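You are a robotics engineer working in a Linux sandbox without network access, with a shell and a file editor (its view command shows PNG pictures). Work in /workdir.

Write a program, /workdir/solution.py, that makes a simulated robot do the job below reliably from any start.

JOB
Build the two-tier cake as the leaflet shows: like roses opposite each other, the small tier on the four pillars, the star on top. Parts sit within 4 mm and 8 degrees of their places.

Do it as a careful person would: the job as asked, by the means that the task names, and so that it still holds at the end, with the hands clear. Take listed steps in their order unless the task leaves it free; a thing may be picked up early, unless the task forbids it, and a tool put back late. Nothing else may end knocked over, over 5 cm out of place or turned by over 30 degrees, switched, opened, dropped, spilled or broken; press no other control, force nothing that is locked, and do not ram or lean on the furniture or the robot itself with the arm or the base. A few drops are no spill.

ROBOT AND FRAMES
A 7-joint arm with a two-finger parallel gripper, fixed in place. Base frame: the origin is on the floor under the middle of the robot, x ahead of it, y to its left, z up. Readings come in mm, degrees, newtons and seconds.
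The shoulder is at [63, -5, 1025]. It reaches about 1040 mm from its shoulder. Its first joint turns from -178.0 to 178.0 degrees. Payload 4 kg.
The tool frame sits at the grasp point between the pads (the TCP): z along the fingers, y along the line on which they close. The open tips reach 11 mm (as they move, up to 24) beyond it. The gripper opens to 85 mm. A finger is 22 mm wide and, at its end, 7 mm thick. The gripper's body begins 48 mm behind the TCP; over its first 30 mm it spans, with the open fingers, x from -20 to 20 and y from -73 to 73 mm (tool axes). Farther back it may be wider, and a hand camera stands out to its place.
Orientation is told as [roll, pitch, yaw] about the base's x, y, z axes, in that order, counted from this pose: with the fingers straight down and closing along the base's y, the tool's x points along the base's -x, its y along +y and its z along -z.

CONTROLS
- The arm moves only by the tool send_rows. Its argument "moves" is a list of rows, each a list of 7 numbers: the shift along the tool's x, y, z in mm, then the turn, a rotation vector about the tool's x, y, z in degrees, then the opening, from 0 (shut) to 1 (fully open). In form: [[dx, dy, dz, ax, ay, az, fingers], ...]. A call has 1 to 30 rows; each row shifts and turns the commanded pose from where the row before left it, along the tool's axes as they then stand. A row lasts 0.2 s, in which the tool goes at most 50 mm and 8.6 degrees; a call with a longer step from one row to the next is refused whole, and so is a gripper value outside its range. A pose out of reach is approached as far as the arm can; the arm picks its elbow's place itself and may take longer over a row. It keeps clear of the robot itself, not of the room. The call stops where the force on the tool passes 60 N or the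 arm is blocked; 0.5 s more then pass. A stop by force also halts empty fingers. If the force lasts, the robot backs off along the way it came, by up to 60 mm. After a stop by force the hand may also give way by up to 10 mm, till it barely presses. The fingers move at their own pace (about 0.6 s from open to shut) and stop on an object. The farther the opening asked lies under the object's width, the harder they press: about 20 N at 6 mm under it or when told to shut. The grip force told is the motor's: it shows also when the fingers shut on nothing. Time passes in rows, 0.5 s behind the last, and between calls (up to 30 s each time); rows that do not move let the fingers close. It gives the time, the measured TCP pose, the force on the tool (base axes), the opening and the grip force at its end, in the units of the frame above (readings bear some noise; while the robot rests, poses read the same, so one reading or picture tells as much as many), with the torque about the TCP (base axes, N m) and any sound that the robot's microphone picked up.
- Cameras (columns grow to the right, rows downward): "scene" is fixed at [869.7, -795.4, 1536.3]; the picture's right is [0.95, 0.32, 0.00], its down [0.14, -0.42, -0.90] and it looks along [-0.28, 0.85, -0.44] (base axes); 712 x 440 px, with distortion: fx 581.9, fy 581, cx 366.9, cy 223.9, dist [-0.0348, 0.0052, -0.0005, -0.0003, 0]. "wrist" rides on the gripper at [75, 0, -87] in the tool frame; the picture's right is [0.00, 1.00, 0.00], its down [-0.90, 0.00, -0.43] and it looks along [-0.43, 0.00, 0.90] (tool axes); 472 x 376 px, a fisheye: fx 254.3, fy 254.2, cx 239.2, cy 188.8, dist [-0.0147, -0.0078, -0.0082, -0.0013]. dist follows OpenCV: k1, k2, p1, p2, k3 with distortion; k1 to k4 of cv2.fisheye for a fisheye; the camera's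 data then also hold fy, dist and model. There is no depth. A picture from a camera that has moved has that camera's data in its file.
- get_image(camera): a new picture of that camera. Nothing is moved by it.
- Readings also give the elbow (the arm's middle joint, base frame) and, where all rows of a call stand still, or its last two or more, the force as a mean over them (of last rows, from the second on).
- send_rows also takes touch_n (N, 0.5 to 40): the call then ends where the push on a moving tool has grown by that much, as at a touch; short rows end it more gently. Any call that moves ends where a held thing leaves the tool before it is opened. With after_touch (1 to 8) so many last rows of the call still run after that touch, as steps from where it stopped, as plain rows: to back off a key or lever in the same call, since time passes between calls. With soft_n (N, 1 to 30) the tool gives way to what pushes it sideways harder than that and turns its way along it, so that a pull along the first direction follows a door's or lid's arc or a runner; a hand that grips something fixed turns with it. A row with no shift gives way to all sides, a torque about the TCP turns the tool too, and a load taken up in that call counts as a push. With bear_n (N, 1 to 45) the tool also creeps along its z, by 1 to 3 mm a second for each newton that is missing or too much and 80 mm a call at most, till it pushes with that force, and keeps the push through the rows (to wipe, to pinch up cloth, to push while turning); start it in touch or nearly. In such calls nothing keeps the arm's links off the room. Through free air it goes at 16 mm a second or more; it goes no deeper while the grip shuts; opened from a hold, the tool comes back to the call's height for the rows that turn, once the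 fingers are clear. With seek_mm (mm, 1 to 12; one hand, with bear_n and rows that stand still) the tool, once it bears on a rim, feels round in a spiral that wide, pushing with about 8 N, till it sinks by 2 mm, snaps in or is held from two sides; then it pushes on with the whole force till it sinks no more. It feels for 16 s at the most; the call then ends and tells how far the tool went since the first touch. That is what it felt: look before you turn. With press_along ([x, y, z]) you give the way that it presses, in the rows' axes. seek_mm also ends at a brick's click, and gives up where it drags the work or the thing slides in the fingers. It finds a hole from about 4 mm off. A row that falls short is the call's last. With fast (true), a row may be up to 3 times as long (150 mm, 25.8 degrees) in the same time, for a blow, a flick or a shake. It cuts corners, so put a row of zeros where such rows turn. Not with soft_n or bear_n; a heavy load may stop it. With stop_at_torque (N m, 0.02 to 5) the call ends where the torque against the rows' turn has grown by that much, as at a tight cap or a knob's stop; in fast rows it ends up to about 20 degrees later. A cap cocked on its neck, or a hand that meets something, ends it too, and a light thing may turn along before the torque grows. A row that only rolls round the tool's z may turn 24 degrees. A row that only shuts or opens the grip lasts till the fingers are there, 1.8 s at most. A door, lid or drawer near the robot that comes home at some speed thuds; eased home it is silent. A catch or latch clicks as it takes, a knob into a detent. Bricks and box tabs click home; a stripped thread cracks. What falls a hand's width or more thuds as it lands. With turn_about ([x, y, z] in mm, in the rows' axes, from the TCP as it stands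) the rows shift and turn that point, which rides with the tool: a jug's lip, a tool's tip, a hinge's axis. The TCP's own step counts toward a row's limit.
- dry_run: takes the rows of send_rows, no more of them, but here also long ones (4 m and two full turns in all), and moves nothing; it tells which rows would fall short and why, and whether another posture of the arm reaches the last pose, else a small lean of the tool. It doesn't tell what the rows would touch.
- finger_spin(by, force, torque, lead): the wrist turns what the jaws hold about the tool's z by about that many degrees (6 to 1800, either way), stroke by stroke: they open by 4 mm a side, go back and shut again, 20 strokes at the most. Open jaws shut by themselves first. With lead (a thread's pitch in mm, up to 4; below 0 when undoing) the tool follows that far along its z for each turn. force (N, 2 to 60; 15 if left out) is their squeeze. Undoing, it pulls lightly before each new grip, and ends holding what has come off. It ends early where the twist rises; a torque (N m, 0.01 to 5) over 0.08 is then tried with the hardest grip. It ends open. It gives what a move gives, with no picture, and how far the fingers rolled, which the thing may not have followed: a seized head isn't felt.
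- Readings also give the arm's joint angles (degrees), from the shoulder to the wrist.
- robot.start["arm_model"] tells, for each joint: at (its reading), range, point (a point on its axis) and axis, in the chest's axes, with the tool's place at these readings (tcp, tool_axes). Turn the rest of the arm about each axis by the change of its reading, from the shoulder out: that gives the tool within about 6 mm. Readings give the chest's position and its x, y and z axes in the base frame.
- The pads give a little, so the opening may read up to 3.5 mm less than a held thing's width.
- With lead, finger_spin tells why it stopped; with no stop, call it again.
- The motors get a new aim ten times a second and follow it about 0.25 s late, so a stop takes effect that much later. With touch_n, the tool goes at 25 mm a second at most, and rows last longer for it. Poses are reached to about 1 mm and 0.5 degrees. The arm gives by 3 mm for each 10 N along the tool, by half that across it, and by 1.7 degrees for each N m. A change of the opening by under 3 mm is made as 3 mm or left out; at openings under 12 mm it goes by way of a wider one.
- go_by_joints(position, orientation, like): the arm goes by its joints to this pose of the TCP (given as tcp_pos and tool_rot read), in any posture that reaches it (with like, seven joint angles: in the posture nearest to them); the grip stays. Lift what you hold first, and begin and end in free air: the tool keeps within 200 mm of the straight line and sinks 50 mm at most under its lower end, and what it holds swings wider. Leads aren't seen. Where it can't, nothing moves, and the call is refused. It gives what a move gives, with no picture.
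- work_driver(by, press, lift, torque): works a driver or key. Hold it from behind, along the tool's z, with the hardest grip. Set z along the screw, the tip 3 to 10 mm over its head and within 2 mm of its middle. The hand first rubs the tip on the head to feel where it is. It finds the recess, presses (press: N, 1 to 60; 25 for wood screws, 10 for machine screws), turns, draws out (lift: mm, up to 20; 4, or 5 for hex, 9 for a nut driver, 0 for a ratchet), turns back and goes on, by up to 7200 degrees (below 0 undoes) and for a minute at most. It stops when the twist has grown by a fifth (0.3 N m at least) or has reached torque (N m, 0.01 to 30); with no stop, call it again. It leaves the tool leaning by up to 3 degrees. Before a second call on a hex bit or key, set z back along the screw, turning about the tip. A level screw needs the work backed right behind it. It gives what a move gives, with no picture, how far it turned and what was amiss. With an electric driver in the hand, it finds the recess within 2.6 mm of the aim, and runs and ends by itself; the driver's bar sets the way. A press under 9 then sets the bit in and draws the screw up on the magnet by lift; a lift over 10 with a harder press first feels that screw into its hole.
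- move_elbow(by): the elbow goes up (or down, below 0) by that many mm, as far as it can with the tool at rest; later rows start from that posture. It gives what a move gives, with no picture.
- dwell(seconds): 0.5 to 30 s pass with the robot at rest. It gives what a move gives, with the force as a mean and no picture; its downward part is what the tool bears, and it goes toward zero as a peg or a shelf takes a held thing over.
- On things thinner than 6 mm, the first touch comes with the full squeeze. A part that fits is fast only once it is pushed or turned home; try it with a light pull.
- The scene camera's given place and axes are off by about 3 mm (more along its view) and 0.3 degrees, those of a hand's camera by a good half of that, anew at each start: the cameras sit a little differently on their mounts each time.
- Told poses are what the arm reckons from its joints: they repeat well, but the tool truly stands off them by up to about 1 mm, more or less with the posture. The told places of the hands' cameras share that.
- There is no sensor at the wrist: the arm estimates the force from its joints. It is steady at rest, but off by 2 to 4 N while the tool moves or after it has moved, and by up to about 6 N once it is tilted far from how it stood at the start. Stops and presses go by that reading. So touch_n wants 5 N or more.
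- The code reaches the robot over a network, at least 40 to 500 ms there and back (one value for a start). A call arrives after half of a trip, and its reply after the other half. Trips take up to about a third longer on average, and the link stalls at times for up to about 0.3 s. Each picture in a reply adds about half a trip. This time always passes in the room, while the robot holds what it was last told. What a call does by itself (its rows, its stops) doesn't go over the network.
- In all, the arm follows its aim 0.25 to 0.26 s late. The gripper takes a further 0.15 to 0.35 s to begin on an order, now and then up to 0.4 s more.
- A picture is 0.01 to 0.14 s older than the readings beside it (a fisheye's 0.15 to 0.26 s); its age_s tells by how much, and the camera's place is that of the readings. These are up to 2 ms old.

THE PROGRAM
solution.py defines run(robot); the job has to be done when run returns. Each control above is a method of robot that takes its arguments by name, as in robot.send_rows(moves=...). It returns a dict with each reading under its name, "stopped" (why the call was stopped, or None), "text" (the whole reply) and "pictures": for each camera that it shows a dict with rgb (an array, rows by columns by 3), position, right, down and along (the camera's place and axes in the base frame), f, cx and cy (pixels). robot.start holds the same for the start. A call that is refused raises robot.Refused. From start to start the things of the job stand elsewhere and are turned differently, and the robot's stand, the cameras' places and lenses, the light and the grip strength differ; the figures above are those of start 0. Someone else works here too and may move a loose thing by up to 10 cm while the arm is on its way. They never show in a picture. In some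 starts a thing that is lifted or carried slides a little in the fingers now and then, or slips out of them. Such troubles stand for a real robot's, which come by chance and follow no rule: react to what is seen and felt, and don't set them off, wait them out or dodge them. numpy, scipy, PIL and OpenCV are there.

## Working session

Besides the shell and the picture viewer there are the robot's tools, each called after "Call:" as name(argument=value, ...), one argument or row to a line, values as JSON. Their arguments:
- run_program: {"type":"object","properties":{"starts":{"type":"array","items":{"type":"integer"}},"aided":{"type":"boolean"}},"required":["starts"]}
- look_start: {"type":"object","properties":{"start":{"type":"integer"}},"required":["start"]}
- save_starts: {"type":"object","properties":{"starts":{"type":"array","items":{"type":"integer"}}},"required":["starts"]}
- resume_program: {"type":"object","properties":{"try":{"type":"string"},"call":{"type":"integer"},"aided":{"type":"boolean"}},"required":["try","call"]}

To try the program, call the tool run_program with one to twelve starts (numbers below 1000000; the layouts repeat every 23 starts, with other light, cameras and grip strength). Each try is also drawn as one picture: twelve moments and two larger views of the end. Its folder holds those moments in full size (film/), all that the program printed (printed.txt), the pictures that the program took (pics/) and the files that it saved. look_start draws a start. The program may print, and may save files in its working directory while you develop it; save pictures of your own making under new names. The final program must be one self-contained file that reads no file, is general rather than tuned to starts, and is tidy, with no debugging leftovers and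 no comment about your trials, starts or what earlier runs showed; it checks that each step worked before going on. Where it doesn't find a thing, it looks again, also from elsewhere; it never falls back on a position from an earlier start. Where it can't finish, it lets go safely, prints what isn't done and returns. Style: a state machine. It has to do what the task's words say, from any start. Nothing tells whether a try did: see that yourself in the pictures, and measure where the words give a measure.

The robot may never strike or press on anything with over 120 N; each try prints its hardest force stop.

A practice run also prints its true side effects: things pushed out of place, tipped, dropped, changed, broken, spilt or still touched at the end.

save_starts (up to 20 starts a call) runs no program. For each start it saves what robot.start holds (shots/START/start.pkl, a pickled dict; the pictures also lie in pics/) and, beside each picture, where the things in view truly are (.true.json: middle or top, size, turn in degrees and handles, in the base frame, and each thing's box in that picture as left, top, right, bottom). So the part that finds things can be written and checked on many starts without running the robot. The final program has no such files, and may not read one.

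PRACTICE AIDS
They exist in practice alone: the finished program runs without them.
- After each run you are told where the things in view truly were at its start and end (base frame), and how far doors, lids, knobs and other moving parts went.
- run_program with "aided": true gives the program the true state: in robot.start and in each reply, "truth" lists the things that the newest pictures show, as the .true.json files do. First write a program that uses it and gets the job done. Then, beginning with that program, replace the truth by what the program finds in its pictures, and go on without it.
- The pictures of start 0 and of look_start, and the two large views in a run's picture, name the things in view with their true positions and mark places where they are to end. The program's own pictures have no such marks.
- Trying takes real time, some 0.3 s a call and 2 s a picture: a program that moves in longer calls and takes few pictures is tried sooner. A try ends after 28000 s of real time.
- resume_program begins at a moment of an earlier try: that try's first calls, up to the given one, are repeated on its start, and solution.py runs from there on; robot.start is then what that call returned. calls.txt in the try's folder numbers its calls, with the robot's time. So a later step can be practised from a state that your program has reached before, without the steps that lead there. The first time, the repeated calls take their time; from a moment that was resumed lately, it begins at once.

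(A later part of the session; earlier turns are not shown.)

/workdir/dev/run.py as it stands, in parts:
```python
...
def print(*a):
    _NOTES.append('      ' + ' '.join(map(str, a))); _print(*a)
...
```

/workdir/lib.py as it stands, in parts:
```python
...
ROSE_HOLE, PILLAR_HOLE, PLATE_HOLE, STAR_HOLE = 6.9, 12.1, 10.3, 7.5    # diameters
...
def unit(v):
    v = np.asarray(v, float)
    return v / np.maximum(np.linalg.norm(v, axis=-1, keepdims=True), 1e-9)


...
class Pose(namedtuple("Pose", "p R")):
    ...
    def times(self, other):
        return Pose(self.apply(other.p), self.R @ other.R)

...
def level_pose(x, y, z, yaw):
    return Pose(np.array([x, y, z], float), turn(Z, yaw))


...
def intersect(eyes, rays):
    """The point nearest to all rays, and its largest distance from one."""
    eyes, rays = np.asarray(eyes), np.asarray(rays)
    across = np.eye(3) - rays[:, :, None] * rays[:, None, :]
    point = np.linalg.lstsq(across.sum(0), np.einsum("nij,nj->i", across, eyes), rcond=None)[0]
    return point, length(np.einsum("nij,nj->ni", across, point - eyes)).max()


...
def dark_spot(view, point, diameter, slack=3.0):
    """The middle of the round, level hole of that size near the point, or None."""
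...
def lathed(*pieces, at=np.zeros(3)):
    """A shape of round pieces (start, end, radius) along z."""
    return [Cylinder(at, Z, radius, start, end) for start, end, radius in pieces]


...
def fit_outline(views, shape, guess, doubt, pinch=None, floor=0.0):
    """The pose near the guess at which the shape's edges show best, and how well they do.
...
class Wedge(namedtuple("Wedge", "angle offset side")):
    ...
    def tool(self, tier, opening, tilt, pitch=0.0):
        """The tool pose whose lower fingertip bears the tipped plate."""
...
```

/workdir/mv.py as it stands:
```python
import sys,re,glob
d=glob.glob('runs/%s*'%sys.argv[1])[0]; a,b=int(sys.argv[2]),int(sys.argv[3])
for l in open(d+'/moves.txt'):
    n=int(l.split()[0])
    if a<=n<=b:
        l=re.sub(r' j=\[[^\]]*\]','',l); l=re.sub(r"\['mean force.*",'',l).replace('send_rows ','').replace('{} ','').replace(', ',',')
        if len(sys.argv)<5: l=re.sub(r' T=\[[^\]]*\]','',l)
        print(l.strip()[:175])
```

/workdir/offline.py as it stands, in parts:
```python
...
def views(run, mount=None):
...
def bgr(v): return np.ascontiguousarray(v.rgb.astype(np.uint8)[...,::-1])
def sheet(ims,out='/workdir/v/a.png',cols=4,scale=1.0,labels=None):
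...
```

View /workdir/runs/053_start51/film.png

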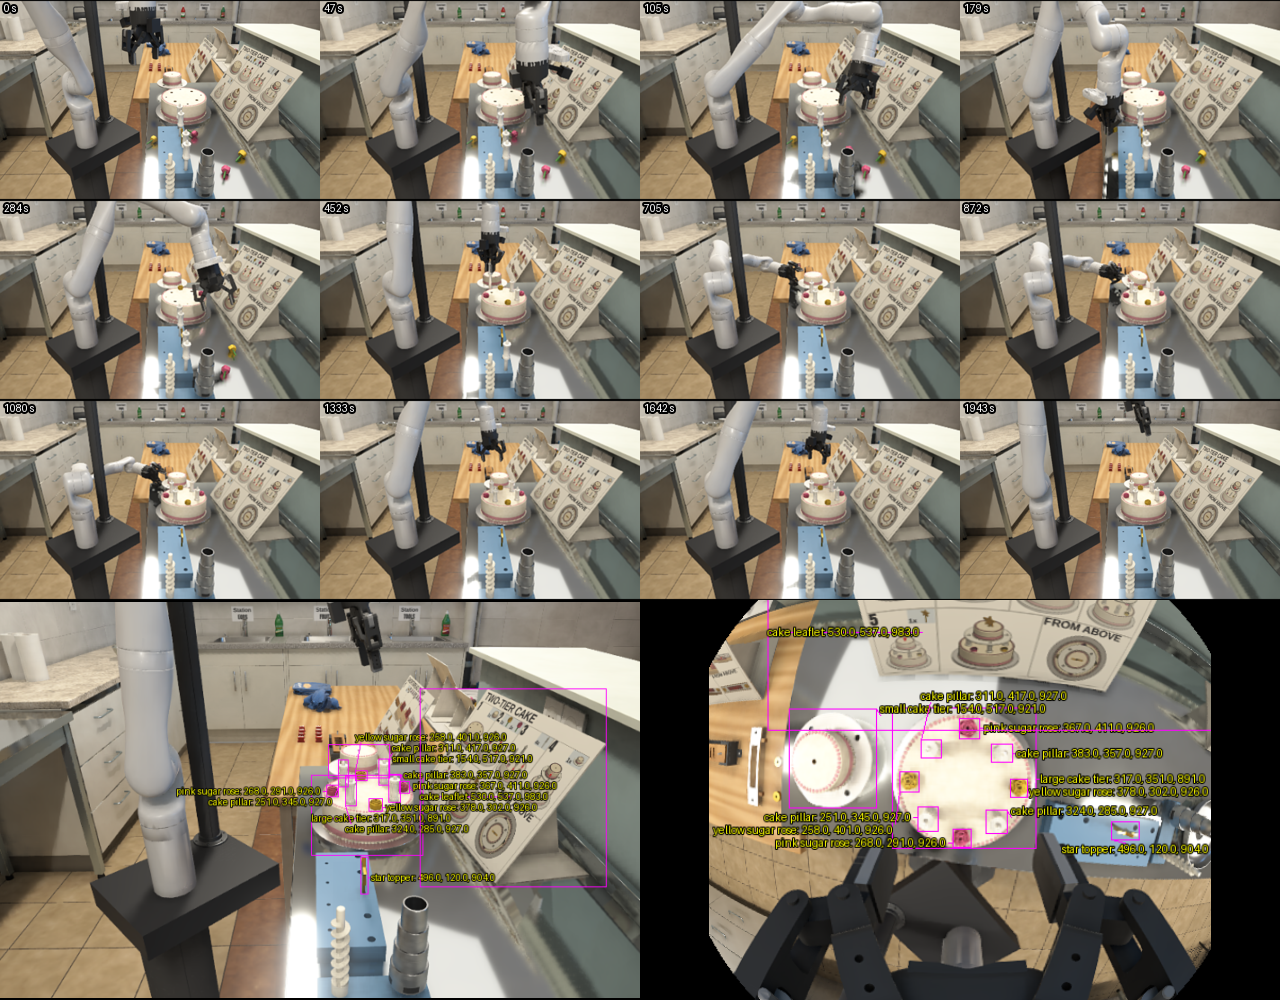

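```bash
cd /workdir && for f in runs/04[6-9]*/notes.txt runs/05*/notes.txt; do echo -n "$(dirname $f | cut -c6-) "; grep -E "Wedge|closed|settled|^      hold" $f | sed -E 's/.*offset=(-?[0-9]+), side=(-?1)\) (.).*/W\1\3/; s/ *closed/c/; s/ *settled/s/; s/ *hold \[.*\] /h /' | tr '\n' '|' | cut -c1-170; echo -n " rose:"; grep -m1 -E "w=2[56]\.[0-9] g=[23]" $(dirname $f)/moves.txt | sed -E 's/.* w=([0-9.]+) g=([0-9.]+).*/\2/'; done 2>/dev/null; python3 mv.py 053_start54 438 462
```

```text
046_start12 W-19F|c 13.0 8.5 4.2|c 14.5 9.2 3.9|c 16.0 8.8 11.1|h 15.5 0.58 11.4 8.8|h 15.3 0.55 10.8 8.8|h 15.2 0.55 11.1 8.8|
 rose:25.5
046_start17 W-3F|W-3F|W11F|W11F|W45F|c 13.0 8.8 4.0|c 14.5 8.0 8.8|h 11.2 0.53 9.0 8.0|h 11.9 0.4 9.3 8.0|h 11.4 0.41 8.8 8.0|
 rose:26.9
046_start18 W53F|c 13.0 9.0 4.0|c 14.5 8.3 10.7|h 13.9 0.52 10.6 8.3|h 14.2 0.6 10.7 8.3|h 14.4 0.6 11.2 8.3|
 rose:24.7
046_start19 W27T|c 13.0 8.4 2.1|c 14.5 8.4 3.2|c 16.0 8.9 2.8|W27T|c 13.0 8.4 3.8|c 14.5 8.9 3.1|c 16.0 8.1 11.9|h 17.2 0.61 12.8 8.4|h 17.3 0.58 12.8 8.4|h 17.7 0.57 12.2 8.4|
 rose:23.9
046_start2 W3F|W45F|c 13.0 8.4 3.4|c 14.5 8.4 4.2|c 16.0 8.4 4.2|W11F|W-3F|W45F|c 13.0 6.5 10.5|h 8.5 0.51 11.0 6.5|h 9.6 0.49 11.2 6.8|h 9.7 0.49 11.7 6.8|
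 rose:34.7
046_start20 W-27T|c 13.0 8.8 5.0|c 14.5 4.0 15.5|c 16.0 5.2 13.8|W-27T|c 13.0 4.4 10.7|h 2.7 0.51 10.3 4.4|h 2.6 0.54 11.1 4.4|h 2.7 0.53 10.0 4.4|
 rose:33.6
046_start21 W-19F|c 13.0 4.5 12.3|h 0.7 0.6 12.9 4.5|h 1.1 0.58 12.5 3.9|h 1.1 0.56 12.5 3.9|
 rose:37.8
046_start8 W53F|c 13.0 8.0 9.4|h 11.9 0.53 9.8 8.0|h 12.8 0.59 9.8 8.4|h 12.9 0.59 10.4 8.4|
 rose:21.3
051_start46 W-19F|c 13.0 7.1 10.4|s 7.1 10.0|h 10.0 0.56 9.3 7.1|h 10.6 0.52 10.0 7.6|h 10.6 0.51 10.8 7.6|
 rose:26.1
051_start49 W-19T|c 13.0 5.7 9.3|s 6.0 9.1|h 6.6 0.47 9.2 6.0|h 6.4 0.51 9.5 6.0|h 6.5 0.49 9.2 6.0|
 rose:27.7
051_start50 W-19F|c 13.0 9.1 6.4|c 14.5 4.8 9.9|s 4.8 9.2|h 3.0 0.52 9.8 5.1|h 4.8 0.51 10.4 5.6|h 4.9 0.48 9.9 5.6|
 rose:29.1
051_start52 W-27F|c 13.0 8.7 7.1|c 14.5 6.8 11.8|s 6.8 12.3|h 11.1 0.54 12.3 7.2|h 11.5 0.5 12.3 7.2|h 11.7 0.5 12.3 7.2|
 rose:25.5
051_start53 W53F|c 13.0 8.9 2.4|c 14.5 6.3 10.4|s 6.7 10.2|h 8.7 0.52 10.5 6.7|h 9.8 0.54 11.5 6.7|h 10.0 0.55 11.0 6.7|
 rose:35.2
051_start58 W-19F|c 13.0 9.1 7.5|c 14.5 7.2 11.2|s 7.2 10.5|h 10.3 0.59 11.4 7.2|h 10.8 0.55 11.3 7.2|h 10.8 0.55 10.9 7.2|
 rose:28.7
051_start60 W-27T|c 13.0 9.3 4.6|c 14.5 9.6 5.3|c 16.0 9.0 9.7|s 8.3 9.5|h 17.0 0.55 10.7 9.3|h 17.5 0.53 10.6 9.3|h 17.4 0.55 10.6 9.3|
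 rose:21.3
051_start61 W27T|c 13.0 9.2 3.8|c 14.5 8.5 11.9|s 8.2 10.6|h 16.3 0.55 11.6 8.5|h 17.5 0.56 12.0 8.8|h 17.5 0.56 11.2 8.8|
 rose:22.4
051_start67  rose:35.7
051_start68 W-27F|c 13.0 9.1 6.9|c 14.5 9.4 8.0|s 8.8 5.6|c 16.0 8.8 13.6|s 8.4 11.9|h 14.6 0.59 11.5 8.4|h 14.3 0.54 12.2 8.4|h 14.5 0.53 11.9 8.4|
 rose:27.2
052_start113 W-19F|c 13.0 5.9 11.4|s 6.2 10.6|h 8.0 0.52 10.5 6.2|h 8.0 0.51 11.3 6.2|h 8.0 0.5 11.5 6.2|
 rose:31.5
052_start67 W-19F|c 13.0 8.9 5.3|c 14.5 5.9 10.8|s 5.9 10.8|h 8.3 0.49 10.7 6.5|h 12.1 0.49 13.1 6.8|h 12.3 0.5 12.3 6.8|
 rose:31.9
052_start90 W-19F|c 13.0 9.0 7.3|c 14.5 3.8 11.5|s 4.5 11.0|h 1.8 0.6 11.8 4.5|h 1.7 0.53 12.1 4.5|h 1.9 0.54 11.5 4.5|
 rose:34.8
053_start47 W-19T|c 13.0 6.6 10.5|s 6.6 10.0|h 10.1 0.57 10.3 6.6|h 10.3 0.53 10.7 7.3|h 13.7 0.54 12.1 7.7|
 rose:21.8
053_start48 W11F|W45F|c 13.0 6.1 10.1|s 6.1 10.3|h 5.7 0.57 10.4 6.1|h 6.5 0.53 10.2 6.1|h 6.7 0.53 9.5 6.1|
 rose:34.7
053_start51 W-36T|c 13.0 9.2 5.5|c 14.5 9.7 6.5|c 16.0 9.9 6.2|W-27T|c 13.0 8.8 5.1|c 14.5 9.2 6.1|c 16.0 9.2 6.2|W-27T|c 13.0 7.9 1.1|c 14.5 7.9 3.7|c 16.0 7.9 0.4|W-27T|c 13.0 14.7
 rose:23.5
053_start54 W53F|W53F|c 13.0 3.2 10.7|s 3.6 11.5|h 4.7 0.49 11.1 3.6|h 2.8 0.53 11.3 3.6|h 2.2 0.56 11.0 3.6|
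 rose:24.0
053_start55 W-19T|c 13.0 4.4 12.0|s 4.4 11.8|h 2.0 0.54 11.2 4.4|h 1.9 0.58 12.4 4.4|h 1.9 0.58 11.9 4.4|
 rose:053_start56 W-11F|c 13.0 6.0 8.6|s 6.0 8.7|h 6.4 0.52 8.8 6.0|h 6.8 0.52 9.0 6.4|h 6.8 0.51 9.2 6.4|
 rose:29.9
053_start57 W-27T|c 13.0 6.8 9.7|s 6.8 9.2|h 8.0 0.48 9.9 6.8|h 8.8 0.49 10.0 6.8|h 8.7 0.52 9.7 6.8|
 rose:32.7
053_start59 W53F|c 13.0 10.1 5.5|c 14.5 7.9 11.7|s 7.6 10.0|h 10.5 0.53 9.8 7.6|h 11.4 0.54 10.5 7.6|h 11.4 0.55 9.9 7.6|
 rose:30.6
053_start62 W-11F|c 13.0 9.3 5.0|c 14.5 6.1 10.2|s 6.1 10.0|h 6.1 0.52 9.5 6.1|h 6.8 0.51 10.2 6.1|h 7.0 0.5 9.9 6.1|
 rose:23.9
053_start63 W-3F|W-3F|W19F|W19F|W45F|c 13.0 4.3 10.9|s 4.3 10.3|h 1.0 0.49 10.6 4.3|h 1.5 0.47 10.8 4.3|h 1.0 0.42 10.7 4.3|
 rose:38.8
053_start64 W53F|c 13.0 6.7 9.9|s 6.7 9.1|h 8.4 0.52 9.5 6.7|h 9.3 0.59 9.6 7.1|h 9.4 0.6 9.3 7.1|
 rose:24.1
053_start65 W27T|c 13.0 9.1 5.5|c 14.5 9.1 8.4|s 8.4 1.9|c 16.0 8.7 5.9|W27T|c 13.0 6.1 11.4|s 6.5 10.9|h 9.2 0.58 11.0 6.5|h 9.4 0.6 11.5 6.5|h 9.4 0.59 11.8 6.5|
 rose:20.4
439 dwell n=0 {'seconds': 0.5} t=749.8 p=[208.8,291.2,923.4] r=[89.8,-0.2,22.0] F=[-0.2,0.9,2.0] w=66.4 g=0.1 None
441 n=13 {'touch_n': 8} t=753.9 p=[192.2,333.2,923.5] r=[89.8,-0.1,22.0] F=[-1.0,-0.3,2.4] w=66.4 g=0.0 None ["joints allow a turn about the tool's z of: [110.0,-250.0]"]
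442 n=1 t=755.2 p=[192.3,333.1,923.2] r=[89.7,-0.1,21.9] F=[-1.5,-0.6,0.9] w=50.4 g=0.9 None
443 n=3 t=756.5 p=[193.9,331.2,922.7] r=[89.7,-0.1,22.0] F=[-1.3,0.1,0.7] w=50.4 g=0.8 None ["joints allow a turn about the tool's z of: [110.0,-250.0]"]
444 n=1 t=757.7 p=[193.9,331.2,922.3] r=[89.9,-0.1,22.0] F=[-0.3,0.6,0.5] w=36.8 g=0.7 None
445 n=5 t=759.4 p=[194.8,329.8,918.3] r=[88.9,1.8,22.0] F=[-1.3,0.8,0.4] w=36.8 g=0.5 None ["joints allow a turn about the tool's z of: [100.0,-360.0]"]
446 n=1 t=760.7 p=[194.8,329.7,918.1] r=[88.8,1.8,22.0] F=[-1.6,0.7,0.4] w=24.0 g=0.8 None
447 n=4 t=762.1 p=[196.3,329.2,915.0] r=[87.5,3.2,21.9] F=[1.4,-0.4,0.6] w=24.0 g=0.3 None ["joints allow a turn about the tool's z of: [100.0,-360.0]"]
448 n=1 t=763.4 p=[196.3,329.2,914.8] r=[87.4,3.2,21.9] F=[1.0,-1.0,0.5] w=12.8 g=0.6 None
449 n=5 t=765.1 p=[196.5,329.3,912.8] r=[85.9,5.5,21.7] F=[0.1,-0.4,-0.4] w=12.8 g=0.7 None ["joints allow a turn about the tool's z of: [100.0,-360.0]"]
450 n=6 t=767.0 p=[196.4,329.2,916.0] r=[88.1,2.5,21.8] F=[-0.9,-0.6,-1.6] w=12.8 g=0.6 None ["joints allow a turn about the tool's z of: [100.0,-360.0]"]
451 n=5 t=768.7 p=[196.7,330.4,919.6] r=[89.8,0.0,21.9] F=[-0.2,-1.0,-1.3] w=13.2 g=1.4 None ["joints allow a turn about the tool's z of: [110.0,-360.0]"]
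452 n=1 t=769.9 p=[196.9,330.4,918.8] r=[89.5,0.5,21.8] F=[-0.8,-0.4,1.0] w=3.2 g=10.7 None
453 n=3 t=771.2 p=[196.9,330.4,916.4] r=[89.6,0.4,21.9] F=[0.0,-0.2,1.3] w=3.6 g=11.5 None ["joints allow a turn about the tool's z of: [110.0,-360.0]"]
454 n=8 t=773.6 p=[196.3,330.3,942.0] r=[90.1,0.0,21.9] F=[0.1,-1.3,-2.8] w=3.6 g=11.6 None ["joints allow a turn about the tool's z of: [100.0,-360.0]"]
455 dwell n=0 {'seconds': 0.5} t=774.8 p=[196.5,330.3,941.7] r=[90.2,0.0,21.8] F=[-0.2,-1.1,-2.9] w=3.6 g=11.1 None
457 n=30 t=782.0 p=[380.2,146.9,1027.6] r=[89.9,0.1,24.7] F=[-1.8,-0.4,-1.4] w=3.6 g=11.0 None ["joints allow a turn about the tool's z of: [70.0,-360.0]"]
458 n=3 t=783.3 p=[389.4,150.2,1022.4] r=[89.9,0.2,24.6] F=[0.0,-0.1,-1.6] w=3.6 g=11.0 None ["joints allow a turn about the tool's z of: [60.0,-360.0]"]
459 dwell n=0 {'seconds': 0.5} t=784.5 p=[389.4,150.1,1022.7] r=[89.9,0.2,24.6] F=[-0.1,-0.2,-1.6] w=3.6 g=11.3 None
461 n=8 t=787.5 p=[386.9,148.8,1004.4] r=[89.9,0.2,24.6] F=[0.4,0.2,-1.1] w=3.6 g=10.7 None ["joints allow a turn about the tool's z of: [70.0,-360.0]"]
462 dwell n=0 {'seconds': 0.5} t=788.7 p=[387.0,148.8,1004.6] r=[89.9,0.2,24.6] F=[0.4,0.3,-1.1] w=3.6 g=11.0 None
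```

```bash
cd /workdir && python3 - <<'E'
from offline import *
V=views('053_start54')
ims=[];L=[]
for i in (71,74,75,78,79,81,82,84,86):
    v=V[i]; ims.append(bgr(v)); L.append('%d %s t%s'%(i,v.tag.split('/')[-1],v.last['time_s']))
sheet(ims,cols=3,labels=L)
E
python3 mv.py 053_start54 404 417; python3 mv.py 053_start54 463 473; grep -h "tilt .* hole" runs/053*/notes.txt | wc -l; for f in runs/053*/notes.txt; do grep -A6 "star/pick" $f | grep "tilt" | head -1; done
```

```text
404 n=1 t=654.2 p=[227.2,347.3,1035.8] r=[-9.8,6.3,-112.0] F=[0.3,0.0,-0.7] w=66.4 g=0.0 None
406 n=9 t=671.8 p=[246.4,387.8,1216.8] r=[-0.3,14.9,-115.6] F=[0.3,-0.1,-1.6] w=66.4 g=0.0 None ["joints allow a turn about the tool's z of: [180.0,-170.0]"]
407 go_by_joints n=0 {'position': [245.54740280562547,387.85523039733346,1214.9],'orientation': [0.0,15.000000000000009,-115.54837696997491],'like': [64.45162303002508,5.93224
408 go_by_joints n=0 {'position': [278.6551121026909,360.8781488524645,1160.0000000000002],'orientation': [90.0,0.0,22.037835032211714],'like': [1.1728266857397553,22.68775262
410 n=16 t=684.6 p=[208.5,291.3,923.4] r=[90.1,0.1,22.2] F=[0.9,-0.8,1.1] w=66.4 g=0.1 None ["joints allow a turn about the tool's z of: [110.0,-360.0]"]
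412 dwell n=0 {'seconds': 0.5} t=686.0 p=[208.6,291.3,923.6] r=[90.1,0.1,22.2] F=[0.9,-0.8,1.0] w=66.4 g=0.1 None
414 dwell n=0 {'seconds': 0.5} t=688.0 p=[208.6,291.3,923.5] r=[90.1,0.1,22.2] F=[0.9,-0.8,0.9] w=66.4 g=0.1 None
415 n=2 t=689.1 p=[208.6,291.3,923.5] r=[90.1,0.1,22.2] F=[0.9,-0.8,1.0] w=66.4 g=0.0 None
416 n=15 t=695.6 p=[278.5,361.5,1160.2] r=[90.1,-0.2,22.1] F=[0.0,-0.1,-0.7] w=66.4 g=0.0 None ["joints allow a turn about the tool's z of: [50.0,-300.0]"]
417 go_by_joints n=0 {'position': [423.5401652533719,229.70697613562936,1214.9],'orientation': [0.0,15.000000000000009,-147.69440902855087],'like': [32.305590971449114,5.93224
464 n=2 t=790.4 p=[385.8,148.3,1003.7] r=[89.9,0.2,24.6] F=[0.0,0.0,-1.8] w=3.6 g=11.0 None ["joints allow a turn about the tool's z of: [70.0,-360.0]"]
465 n=11 t=793.3 p=[386.1,148.3,989.5] r=[89.9,0.2,24.6] F=[-0.7,-0.4,-2.2] w=3.6 g=11.3 None ["joints allow a turn about the tool's z of: [70.0,-360.0]"]
466 n=1 t=794.6 p=[386.1,148.3,989.3] r=[89.8,0.2,24.6] F=[-0.8,-1.3,-1.0] w=15.2 g=0.9 None
467 n=3 t=795.9 p=[386.2,148.5,987.7] r=[89.8,0.2,24.6] F=[-0.5,-1.1,-0.2] w=15.2 g=1.1 None ["joints allow a turn about the tool's z of: [70.0,-360.0]"]
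468 n=1 t=797.1 p=[386.2,148.5,987.8] r=[89.8,0.2,24.6] F=[-0.5,-1.3,0.9] w=24.0 g=0.1 None
469 n=3 t=798.4 p=[386.3,148.3,990.0] r=[89.8,0.2,24.6] F=[0.1,-0.7,0.7] w=24.0 g=0.0 None ["joints allow a turn about the tool's z of: [70.0,-360.0]"]
470 n=2 t=799.5 p=[386.1,148.1,988.0] r=[89.8,0.2,24.6] F=[0.0,-1.5,0.9] w=24.0 g=0.0 None ["joints allow a turn about the tool's z of: [70.0,-360.0]"]
471 n=9 t=802.0 p=[385.7,109.0,987.6] r=[89.8,0.2,24.6] F=[0.3,-0.8,-0.7] w=24.0 g=0.0 None ["joints allow a turn about the tool's z of: [70.0,-360.0]"]
472 n=19 t=809.1 p=[278.4,361.2,1158.7] r=[90.1,0.1,22.2] F=[-1.4,0.9,0.9] w=24.0 g=0.1 None ["joints allow a turn about the tool's z of: [50.0,-300.0]"]
473 go_by_joints n=0 {'position': [423.5401652533719,229.70697613562936,1214.9],'orientation': [0.0,15.000000000000009,-147.69440902855087],'like': [32.305590971449114,5.93224
115
      tilt 0.9 hole [-0.3  0.2  0. ]
      tilt 0.5 hole [ 0.2  0.3 -0. ]
      tilt 0.9 hole [ 1.2 -1.9  0. ]
      tilt 1.6 hole [-0.9 -0.3  0. ]
      tilt 0.1 hole [-0.3  0.1 -0. ]
      tilt 0.8 hole [-1.  -0.4  0. ]
      tilt 0.7 hole [-0.1  0.4  0. ]
      tilt 0.7 hole [-0.2 -0.1  0. ]
      tilt 0.8 hole [ 0.1  0.8 -0. ]
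      tilt 1.2 hole [0.1 0.5 0. ]
      tilt 0.6 hole [ 0.9 -0.2 -0. ]
```

View /workdir/v/a.png

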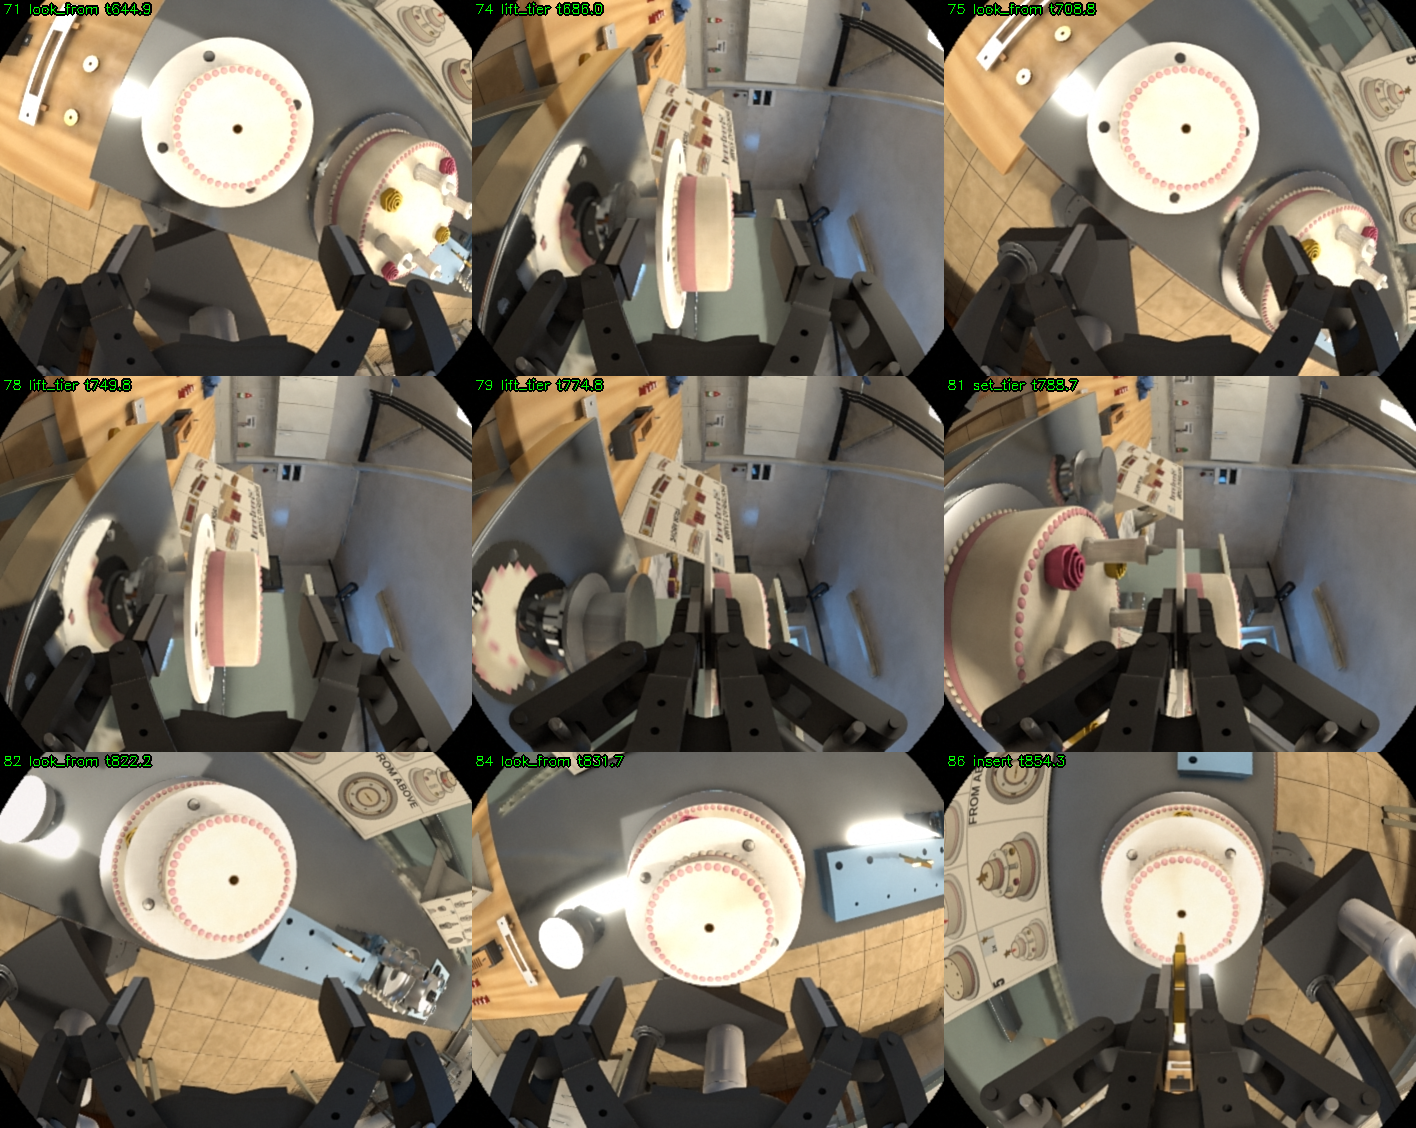

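```bash
cd /workdir && ls runs | tr '\n' ' '; python3 - <<'E'
from offline import *
import os
for d in sorted(glob.glob('runs/0[1-4]*')):
    if not glob.glob(d+'/views*.pkl'): continue
    try: V=views(d)
    except Exception as e: continue
    last=None; out=[]
    for v in V:
        if not v.truth: continue
        T=[t for t in v.truth if 'small' in t['name']]
        if T:
            k=(tuple(np.round(T[0]['size'])),tuple(sorted(set(T[0])-{'name','centre','size','yaw','tilt','box'})))
            if k!=last: out.append((v.n,v.tag[-22:],[float(x) for x in k[0]],k[1],T[0]['centre'])); last=k
    if len(out)>1: print(d,out)
E
```

```text
002_start1 004_start1 005_start1 006_start8 007_start23 007_start26 007_start30 007_start34 007_start35 007_start39 007_start40 007_start44 008_start9 009_start9 010_start9 011_start9 012_start0 013_start0 014_start0 015_start0 016_start0 017_start0 018_start0 019_start0 020_start0 021_start0 022_start0 023_start0 024_start0 025_start0 026_start0 027_start9 028_start9 029_start11 030_start11 031_start0 032_start0 033_start0 033_start11 034_start1 034_start10 034_start11 034_start12 034_start13 034_start2 034_start3 034_start4 034_start5 034_start6 034_start7 034_start8 035_start1 035_start12 035_start13 035_start15 035_start17 035_start3 035_start6 035_start7 036_start13 037_start13 038_start13 039_start13 040_start13 041_start13 042_start0 042_start12 042_start13 042_start14 042_start16 042_start21 042_start22 042_start3 042_start4 042_start5 043_start0 043_start13 043_start16 044_start0 044_start13 045_start0 045_start10 045_start11 045_start12 045_start13 045_start16 045_start8 045_start9 046_start12 046_start17 046_start18 046_start19 046_start2 046_start20 046_start21 046_start8 047_start19 048_start19 049_start19 050_start19 051_start46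 051_start49 051_start50 051_start52 051_start53 051_start58 051_start60 051_start61 051_start67 051_start68 052_start113 052_start67 052_start90 053_start47 053_start48 053_start51 053_start54 053_start55 053_start56 053_start57 053_start59 053_start62 053_start63 053_start64 053_start65 
```

View /workdir/runs/053_start54/film.png

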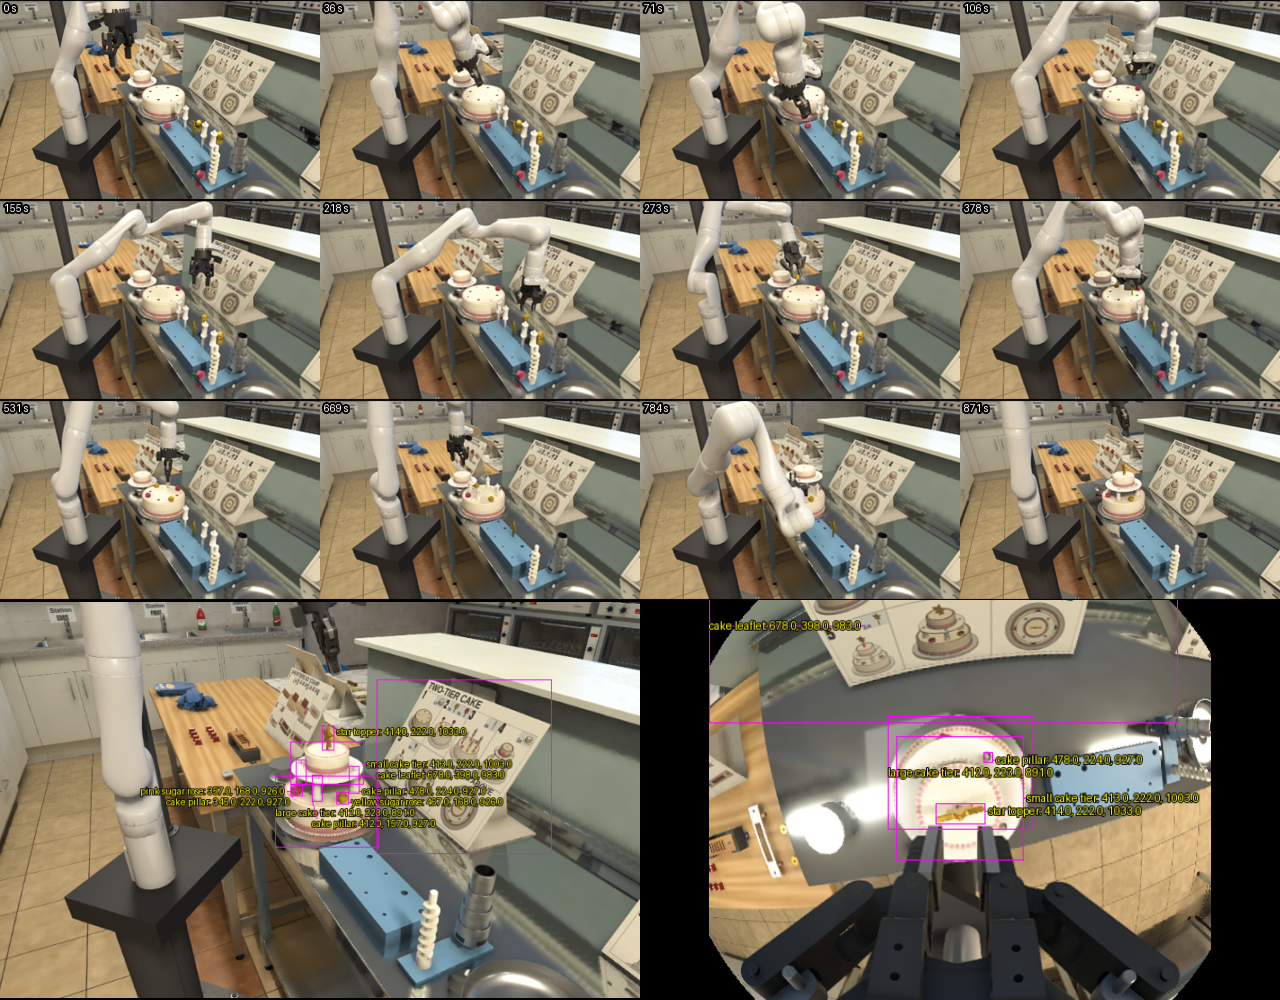

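```bash
cd /workdir && grep -n "TIER_SHAPE =" -A6 src/*.py; sed -n '/^def fit_outline/,/^def /p' src/f_parts.py src/e_see.py | head -60; for r in 047 048 049 050; do echo $r; cat runs/${r}_start19/printed.txt | tail -12 | cut -c1-200; done; python3 - <<'E'
from offline import *
for d in ['047_start19','048_start19','049_start19','050_start19']:
    try: V=views(d)
    except Exception as e: print(d,e); continue
    for v in V:
        T=[t for t in (v.truth or []) if 'small' in t['name']]
        if T: print(d,v.n,v.tag[-20:],{k:x for k,x in T[0].items() if k!='box'})
E
```

```text
src/f_parts.py:296:TIER_SHAPE = lathed((0, PLATE_THICKNESS, PLATE_RADIUS), (8, 22.5, TIER_RADIUS + 0.4),
src/f_parts.py-297-                    (22.5, TIER_HEIGHT, TIER_RADIUS))
src/f_parts.py-298-STAR_SHAPE = [FlatStar()] + lathed((STAR_NOTCH, STAR_TIP - 6, 2.5))
src/f_parts.py-299-PILLAR_SHAPE = lathed((-22, PILLAR_CAP, 4), (PILLAR_CAP, -7, PILLAR_RADIUS), (-5, 29, 9),
src/f_parts.py-300-                      (31, PILLAR_BASE, PILLAR_RADIUS), (PILLAR_BASE, PILLAR_TIP - 10, 5.5))
src/f_parts.py-301-PILLARS_SHAPE = [piece for hole in flat(PILLAR_HOLES)
src/f_parts.py-302-                 for piece in lathed((7, 41, 9), (43, 48, PILLAR_RADIUS), (48, 54, 4), at=hole)]
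def fit_outline(views, shape, guess, doubt, pinch=None, floor=0.0):
    """The pose near the guess at which the shape's edges show best, and how well they do.

    doubt tells how far off the guess may be along its axes and about them. pinch is the pose of
    a tool that holds a soft thing: it gives along the tool's y. What is under floor is hidden."""
    pivot = Pose(np.zeros(3) if pinch is None else guess.local(pinch.apply(24 * Z)), np.eye(3))
    doubt = np.r_[doubt, 1e-3 if pinch is None else 4.0]

    def posed(change):
        return guess.times(moved(pivot, change)).times(pivot.inverse())

    def placed(points, change):
        points = posed(change).apply(points)
        if pinch is None:
            return points
        across = pinch.R[:, 1] * np.sign(pinch.R[2, 1])
        across = unit(across + posed(change).axis)
        return points - (0.19 + change[6] / 100) * np.outer((points - pinch.p) @ across, across)

    random, change, steps = np.random.default_rng(0), np.zeros(7), np.arange(-80, 81) / 4
    for spread in (1.0, 0.5, 0.2):
        strengths, slopes = [], []
        for view in views:
            points, ways = outline(posed(change).local(view.eye), shape)
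            shown = view.sees(placed(points, change)) & (placed(points, change)[:, 2] > floor)
            points, ways = points[shown], ways[shown]
            if len(points) < 20:
                continue
            pixels = view.project(placed(points, change))
            tangents = unit(view.project(placed(points + 0.1 * ways, change)) - pixels)
            normals = tangents[:, ::-1] * [1, -1]
            crossings = pixels[:, None] + steps[:, None] * normals[:, None]
            strengths.append(edge_strength(view, crossings, normals))
            nudged = [view.project(placed(points, change + step)) for step in np.eye(7) * 0.1]
            slopes.append(dot(nudged - pixels, normals).T / 0.1)
        if not strengths:
            return guess, 0.0
        strengths, slopes, centre = np.vstack(strengths), np.vstack(slopes), change
        trials = np.vstack([centre, centre + spread * doubt * random.normal(size=(12000, 7))])
        for _ in range(12):
            columns = np.clip(((trials - centre) @ slopes.T - steps[0]) * 4, 0, len(steps) - 1)
            scores = strengths[np.arange(len(slopes)), columns.round().astype(int)].mean(1)
            order = np.argsort(0.003 * ((trials / doubt) ** 2).sum(1) - scores)
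            change, score, best = trials[order[0]], scores[order[0]], trials[order[:60]]
            mates = random.integers(len(best), size=(3, 1200))
            trials = np.vstack([best, best[mates[0]] + 0.4 * (best[mates[1]] - best[mates[2]])])
    return posed(change), score


# --------------------------------------------------------------------------------------
# Finding the cakes, the rack and the leaflet
# --------------------------------------------------------------------------------------
def top_view(view, frame, reach, pitch, image=None):
047
13 7.5 13.2>8.9/5.7>8.9/5.2 | 12.7>9.2/3.2>9.2/2.7 | 13.2>8.9/5.6>8.4/14.9 | 12.7>9.2/2.8>8.9/2.4 | 13.2>7.3/12.3>7.3/13.1
12.2 7.5 12.4>8.9/4.8>7.6/21.9 | 12.4>8.4/4.0>8.4/3.4 | 12.4>8.4/2.7>8.4/3.0 | 12.4>8.4/3.6>8.1/2.0 | 12.4>8.4/3.6>8.1/3.1
11.5 7.5 11.9>8.4/0.9>8.4/0.2 | 11.6>8.4/2.4>8.1/1.7 | 11.1>8.1/2.5>8.1/2.0 | 11.9>8.4/0.5>8.4/0.8 | 11.6>8.1/1.9>8.1/1.8
13 7.0 13.2>7.6/3.4>7.6/2.8 | 13.5>7.6/0.9>7.6/0.7 | 12.7>8.1/0.3>8.1/0.6 | 13.2>7.3/1.9>7.3/1.4 | 13.2>7.3/1.7>7.3/1.3
12.2 7.0 12.4>7.3/1.5>7.3/0.4 | 12.4>6.8/0.5>6.8/0.4 | 11.9>6.8/0.8>6.8/0.4 | 12.7>8.1/0.1>8.1/0.0 | 11.9>6.5/0.1>6.5/1.2
14.5 7.5 14.3>7.3/0.1>7.3/0.3 | 14.3>6.8/0.5>6.8/0.0 | 15.1>8.4/0.7>8.4/0.3 | 14.3>6.8/0.6>6.8/0.0 | 15.1>8.4/0.6>8.4/0.4
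13 6.5 13.5>7.3/0.3>7.3/0.2 | 13.5>7.3/0.6>7.3/0.6 | 13.2>6.8/0.3>6.8/0.1 | 12.7>5.7/0.2>5.7/0.6 | 12.7>7.3/0.0>7.3/0.1
12.2 6.5 12.4>6.8/0.0>6.8/0.1 | 12.7>5.7/0.1>5.7/0.0 | 12.4>7.3/0.1>7.3/0.1 | 11.9>6.5/0.1>6.5/0.0 | 12.4>6.8/0.0>6.8/0.1
048
5.5 709.9 8.4 10.0 None []
8.4 9.0 []
8.4 9.3 []
8.4 9.5 []
13 725.5 13.5 0.3 None []
40 726.9 40.8 0.5 None []
049
2 709.9 4.1 14.4 None []
13 711.2 13.2 0.7 None []
40 712.6 40.5 0.8 None []
050
0 709.9 3.5 21.9 None []
13 711.2 13.2 0.5 None []
40 712.6 40.5 0.5 None []
```

```bash
cd /workdir && cat > t55.py <<'E'
from offline import *
def shape(h): return lathed((0,4,82),(8,22.5,50.4),(22.5,h,50))
for run,tier0,seat,groups in (('053_start54',(221,397,895),(412,223,980),dict(before=[75,76,77],side=[78],after=[82,83,84],star=[86,87])),):
    V=views(run)
    for k,g in groups.items():
        guess=level_pose(*(tier0 if k in('before','side') else seat),-45)
        out=[]
        for h in (54,52,50,48,46,44):
            p,s=fit_outline([V[i] for i in g],shape(h),guess,(2,2,1.5,1,1,.1)); out.append('%d: %.3f z%.1f'%(h,s,p.p[2]))
        print(k,out)
    for i in (79,80,81):
        v=V[i]; guess=v.tool.times(v.hold); out=[]
        for h in (54,52,50,48,46,44):
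            p,s=fit_outline([v],shape(h),guess,(3,3,1.5,4,4,.1),v.tool); out.append('%d: %.3f'%(h,s))
        print(i,out)
    # the star's hole, triangulated
    for g,c in (([75,76,77],tier0),([82,83,84],seat)):
        P=[dark_spot(V[i],np.array(c,float)+52*Z,STAR_HOLE,8.0) for i in g]
        print(intersect([V[i].eye for i in g],[unit(p-V[i].eye) for p,i in zip(P,g)]))
E
python3 t55.py; python3 mv.py 053_start54 496 508 T; python3 mv.py 053_start54 230 240
```

```text
before ['54: 0.515 z894.1', '52: 0.515 z894.0', '50: 0.531 z893.9', '48: 0.545 z893.5', '46: 0.569 z893.1', '44: 0.583 z893.3']
side ['54: 0.418 z894.2', '52: 0.418 z894.3', '50: 0.468 z892.7', '48: 0.495 z892.9', '46: 0.464 z894.2', '44: 0.447 z894.5']
after ['54: 0.504 z978.6', '52: 0.517 z978.8', '50: 0.518 z979.6', '48: 0.516 z979.9', '46: 0.510 z979.4', '44: 0.523 z979.1']
star ['54: 0.501 z979.7', '52: 0.513 z979.3', '50: 0.516 z979.3', '48: 0.524 z978.7', '46: 0.540 z978.4', '44: 0.552 z978.3']
79 ['54: 0.480', '52: 0.514', '50: 0.515', '48: 0.514', '46: 0.508', '44: 0.494']
80 ['54: 0.521', '52: 0.526', '50: 0.531', '48: 0.513', '46: 0.513', '44: 0.492']
81 ['54: 0.548', '52: 0.549', '50: 0.554', '48: 0.557', '46: 0.525', '44: 0.530']
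(array([223.9, 399.4, 939.8]), np.float64(0.3658177602984454))
(array([ 414.2,  223.5, 1024.8]), np.float64(0.3735993050712296))
496 n=10 t=849.0 p=[604.5,15.4,1008.0] r=[0.0,-0.1,135.1] F=[0.7,2.2,-1.5] T=[-0.29,0.18,0.08] w=6.0 g=42.8 None ["joints allow a turn about the tool's z of: [160.0,-250.0]"]
498 n=13 t=853.1 p=[409.8,226.8,1139.3] r=[-0.2,0.0,135.5] F=[1.0,0.3,-1.0] T=[0.1,0.11,0.03] w=6.0 g=42.5 None ["joints allow a turn about the tool's z of: [110.0,-260.0]"]
499 dwell n=0 {'seconds': 0.5} t=854.3 p=[409.5,226.8,1138.3] r=[-0.1,0.0,135.5] F=[1.0,0.7,-0.2] T=[0.02,0.1,0.07] w=6.0 g=42.6 None
501 n=20 {'touch_n': 5} t=858.7 p=[416.1,220.0,1108.8] r=[-0.4,0.0,135.5] F=[-0.5,0.2,1.2] T=[0.05,-0.07,-0.03] w=6.0 g=42.6 stopped in row 17: the force on the tool changed b
502 n=6 {'touch_n': 5} t=859.8 p=[416.2,221.0,1109.0] r=[0.1,-0.2,135.5] F=[0.2,-0.2,2.1] T=[0.1,-0.01,-0.06] w=6.0 g=42.7 stopped in row 2: the force on the tool changed by a
503 n=5 {'touch_n': 5} t=860.8 p=[415.5,221.3,1108.3] r=[0.1,-0.3,135.5] F=[-0.6,0.8,-0.4] T=[0.03,-0.01,0.06] w=6.0 g=43.0 stopped in row 1: the force on the tool changed by 
504 n=4 {'touch_n': 5} t=862.5 p=[415.0,220.9,1092.2] r=[0.2,-0.1,135.5] F=[-0.6,2.6,-0.2] T=[0.06,0.24,0.1] w=6.0 g=42.5 None ["joints allow a turn about the tool's z of: [11
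505 n=1 t=863.8 p=[416.1,221.0,1092.0] r=[0.5,0.3,135.5] F=[0.8,0.6,-0.4] T=[-0.05,0.2,0.06] w=16.8 g=0.2 None
506 dwell n=0 {'seconds': 0.5} t=864.9 p=[416.0,221.0,1092.1] r=[0.5,0.3,135.5] F=[0.8,0.7,-0.3] T=[-0.08,0.19,0.05] w=16.8 g=0.0 None
508 n=6 t=867.1 p=[415.7,221.4,1137.3] r=[0.4,0.3,135.5] F=[-0.3,1.0,-1.1] T=[-0.2,-0.04,-0.06] w=16.8 g=0.0 None ["joints allow a turn about the tool's z of: [110.0,-260.0]"]
231 n=1 t=359.1 p=[651.7,69.4,1014.5] r=[-7.0,-6.3,148.3] F=[0.3,1.2,-0.4] w=37.2 g=0.1 None
233 n=16 t=363.2 p=[654.3,128.6,895.7] r=[0.8,61.0,113.8] F=[-2.5,1.0,-2.2] w=37.2 g=0.0 None ["joints allow a turn about the tool's z of: [110.0,-290.0]",'the forearm leant o
234 dwell n=0 {'seconds': 0.5} t=364.4 p=[654.5,128.5,895.5] r=[0.9,60.9,113.8] F=[-1.6,1.5,-1.1] w=37.2 g=0.0 None
236 n=10 {'touch_n': 8} t=367.3 p=[670.2,94.0,875.8] r=[0.4,60.7,113.5] F=[-1.0,2.0,-1.4] w=37.2 g=0.1 None ["joints allow a turn about the tool's z of: [110.0,-300.0]",'the f
237 n=1 t=368.6 p=[670.3,92.2,876.5] r=[0.4,60.9,113.4] F=[-1.8,2.3,-0.3] w=25.6 g=26.0 None
238 n=1 t=369.5 p=[669.8,92.2,876.5] r=[0.7,60.9,113.7] F=[-1.4,0.9,-0.4] w=25.6 g=42.7 None
239 n=7 t=371.6 p=[669.6,92.2,918.4] r=[1.3,60.9,114.3] F=[-1.1,1.6,-3.0] w=25.6 g=42.8 None ["joints allow a turn about the tool's z of: [120.0,-290.0]",'the forearm leant on
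```

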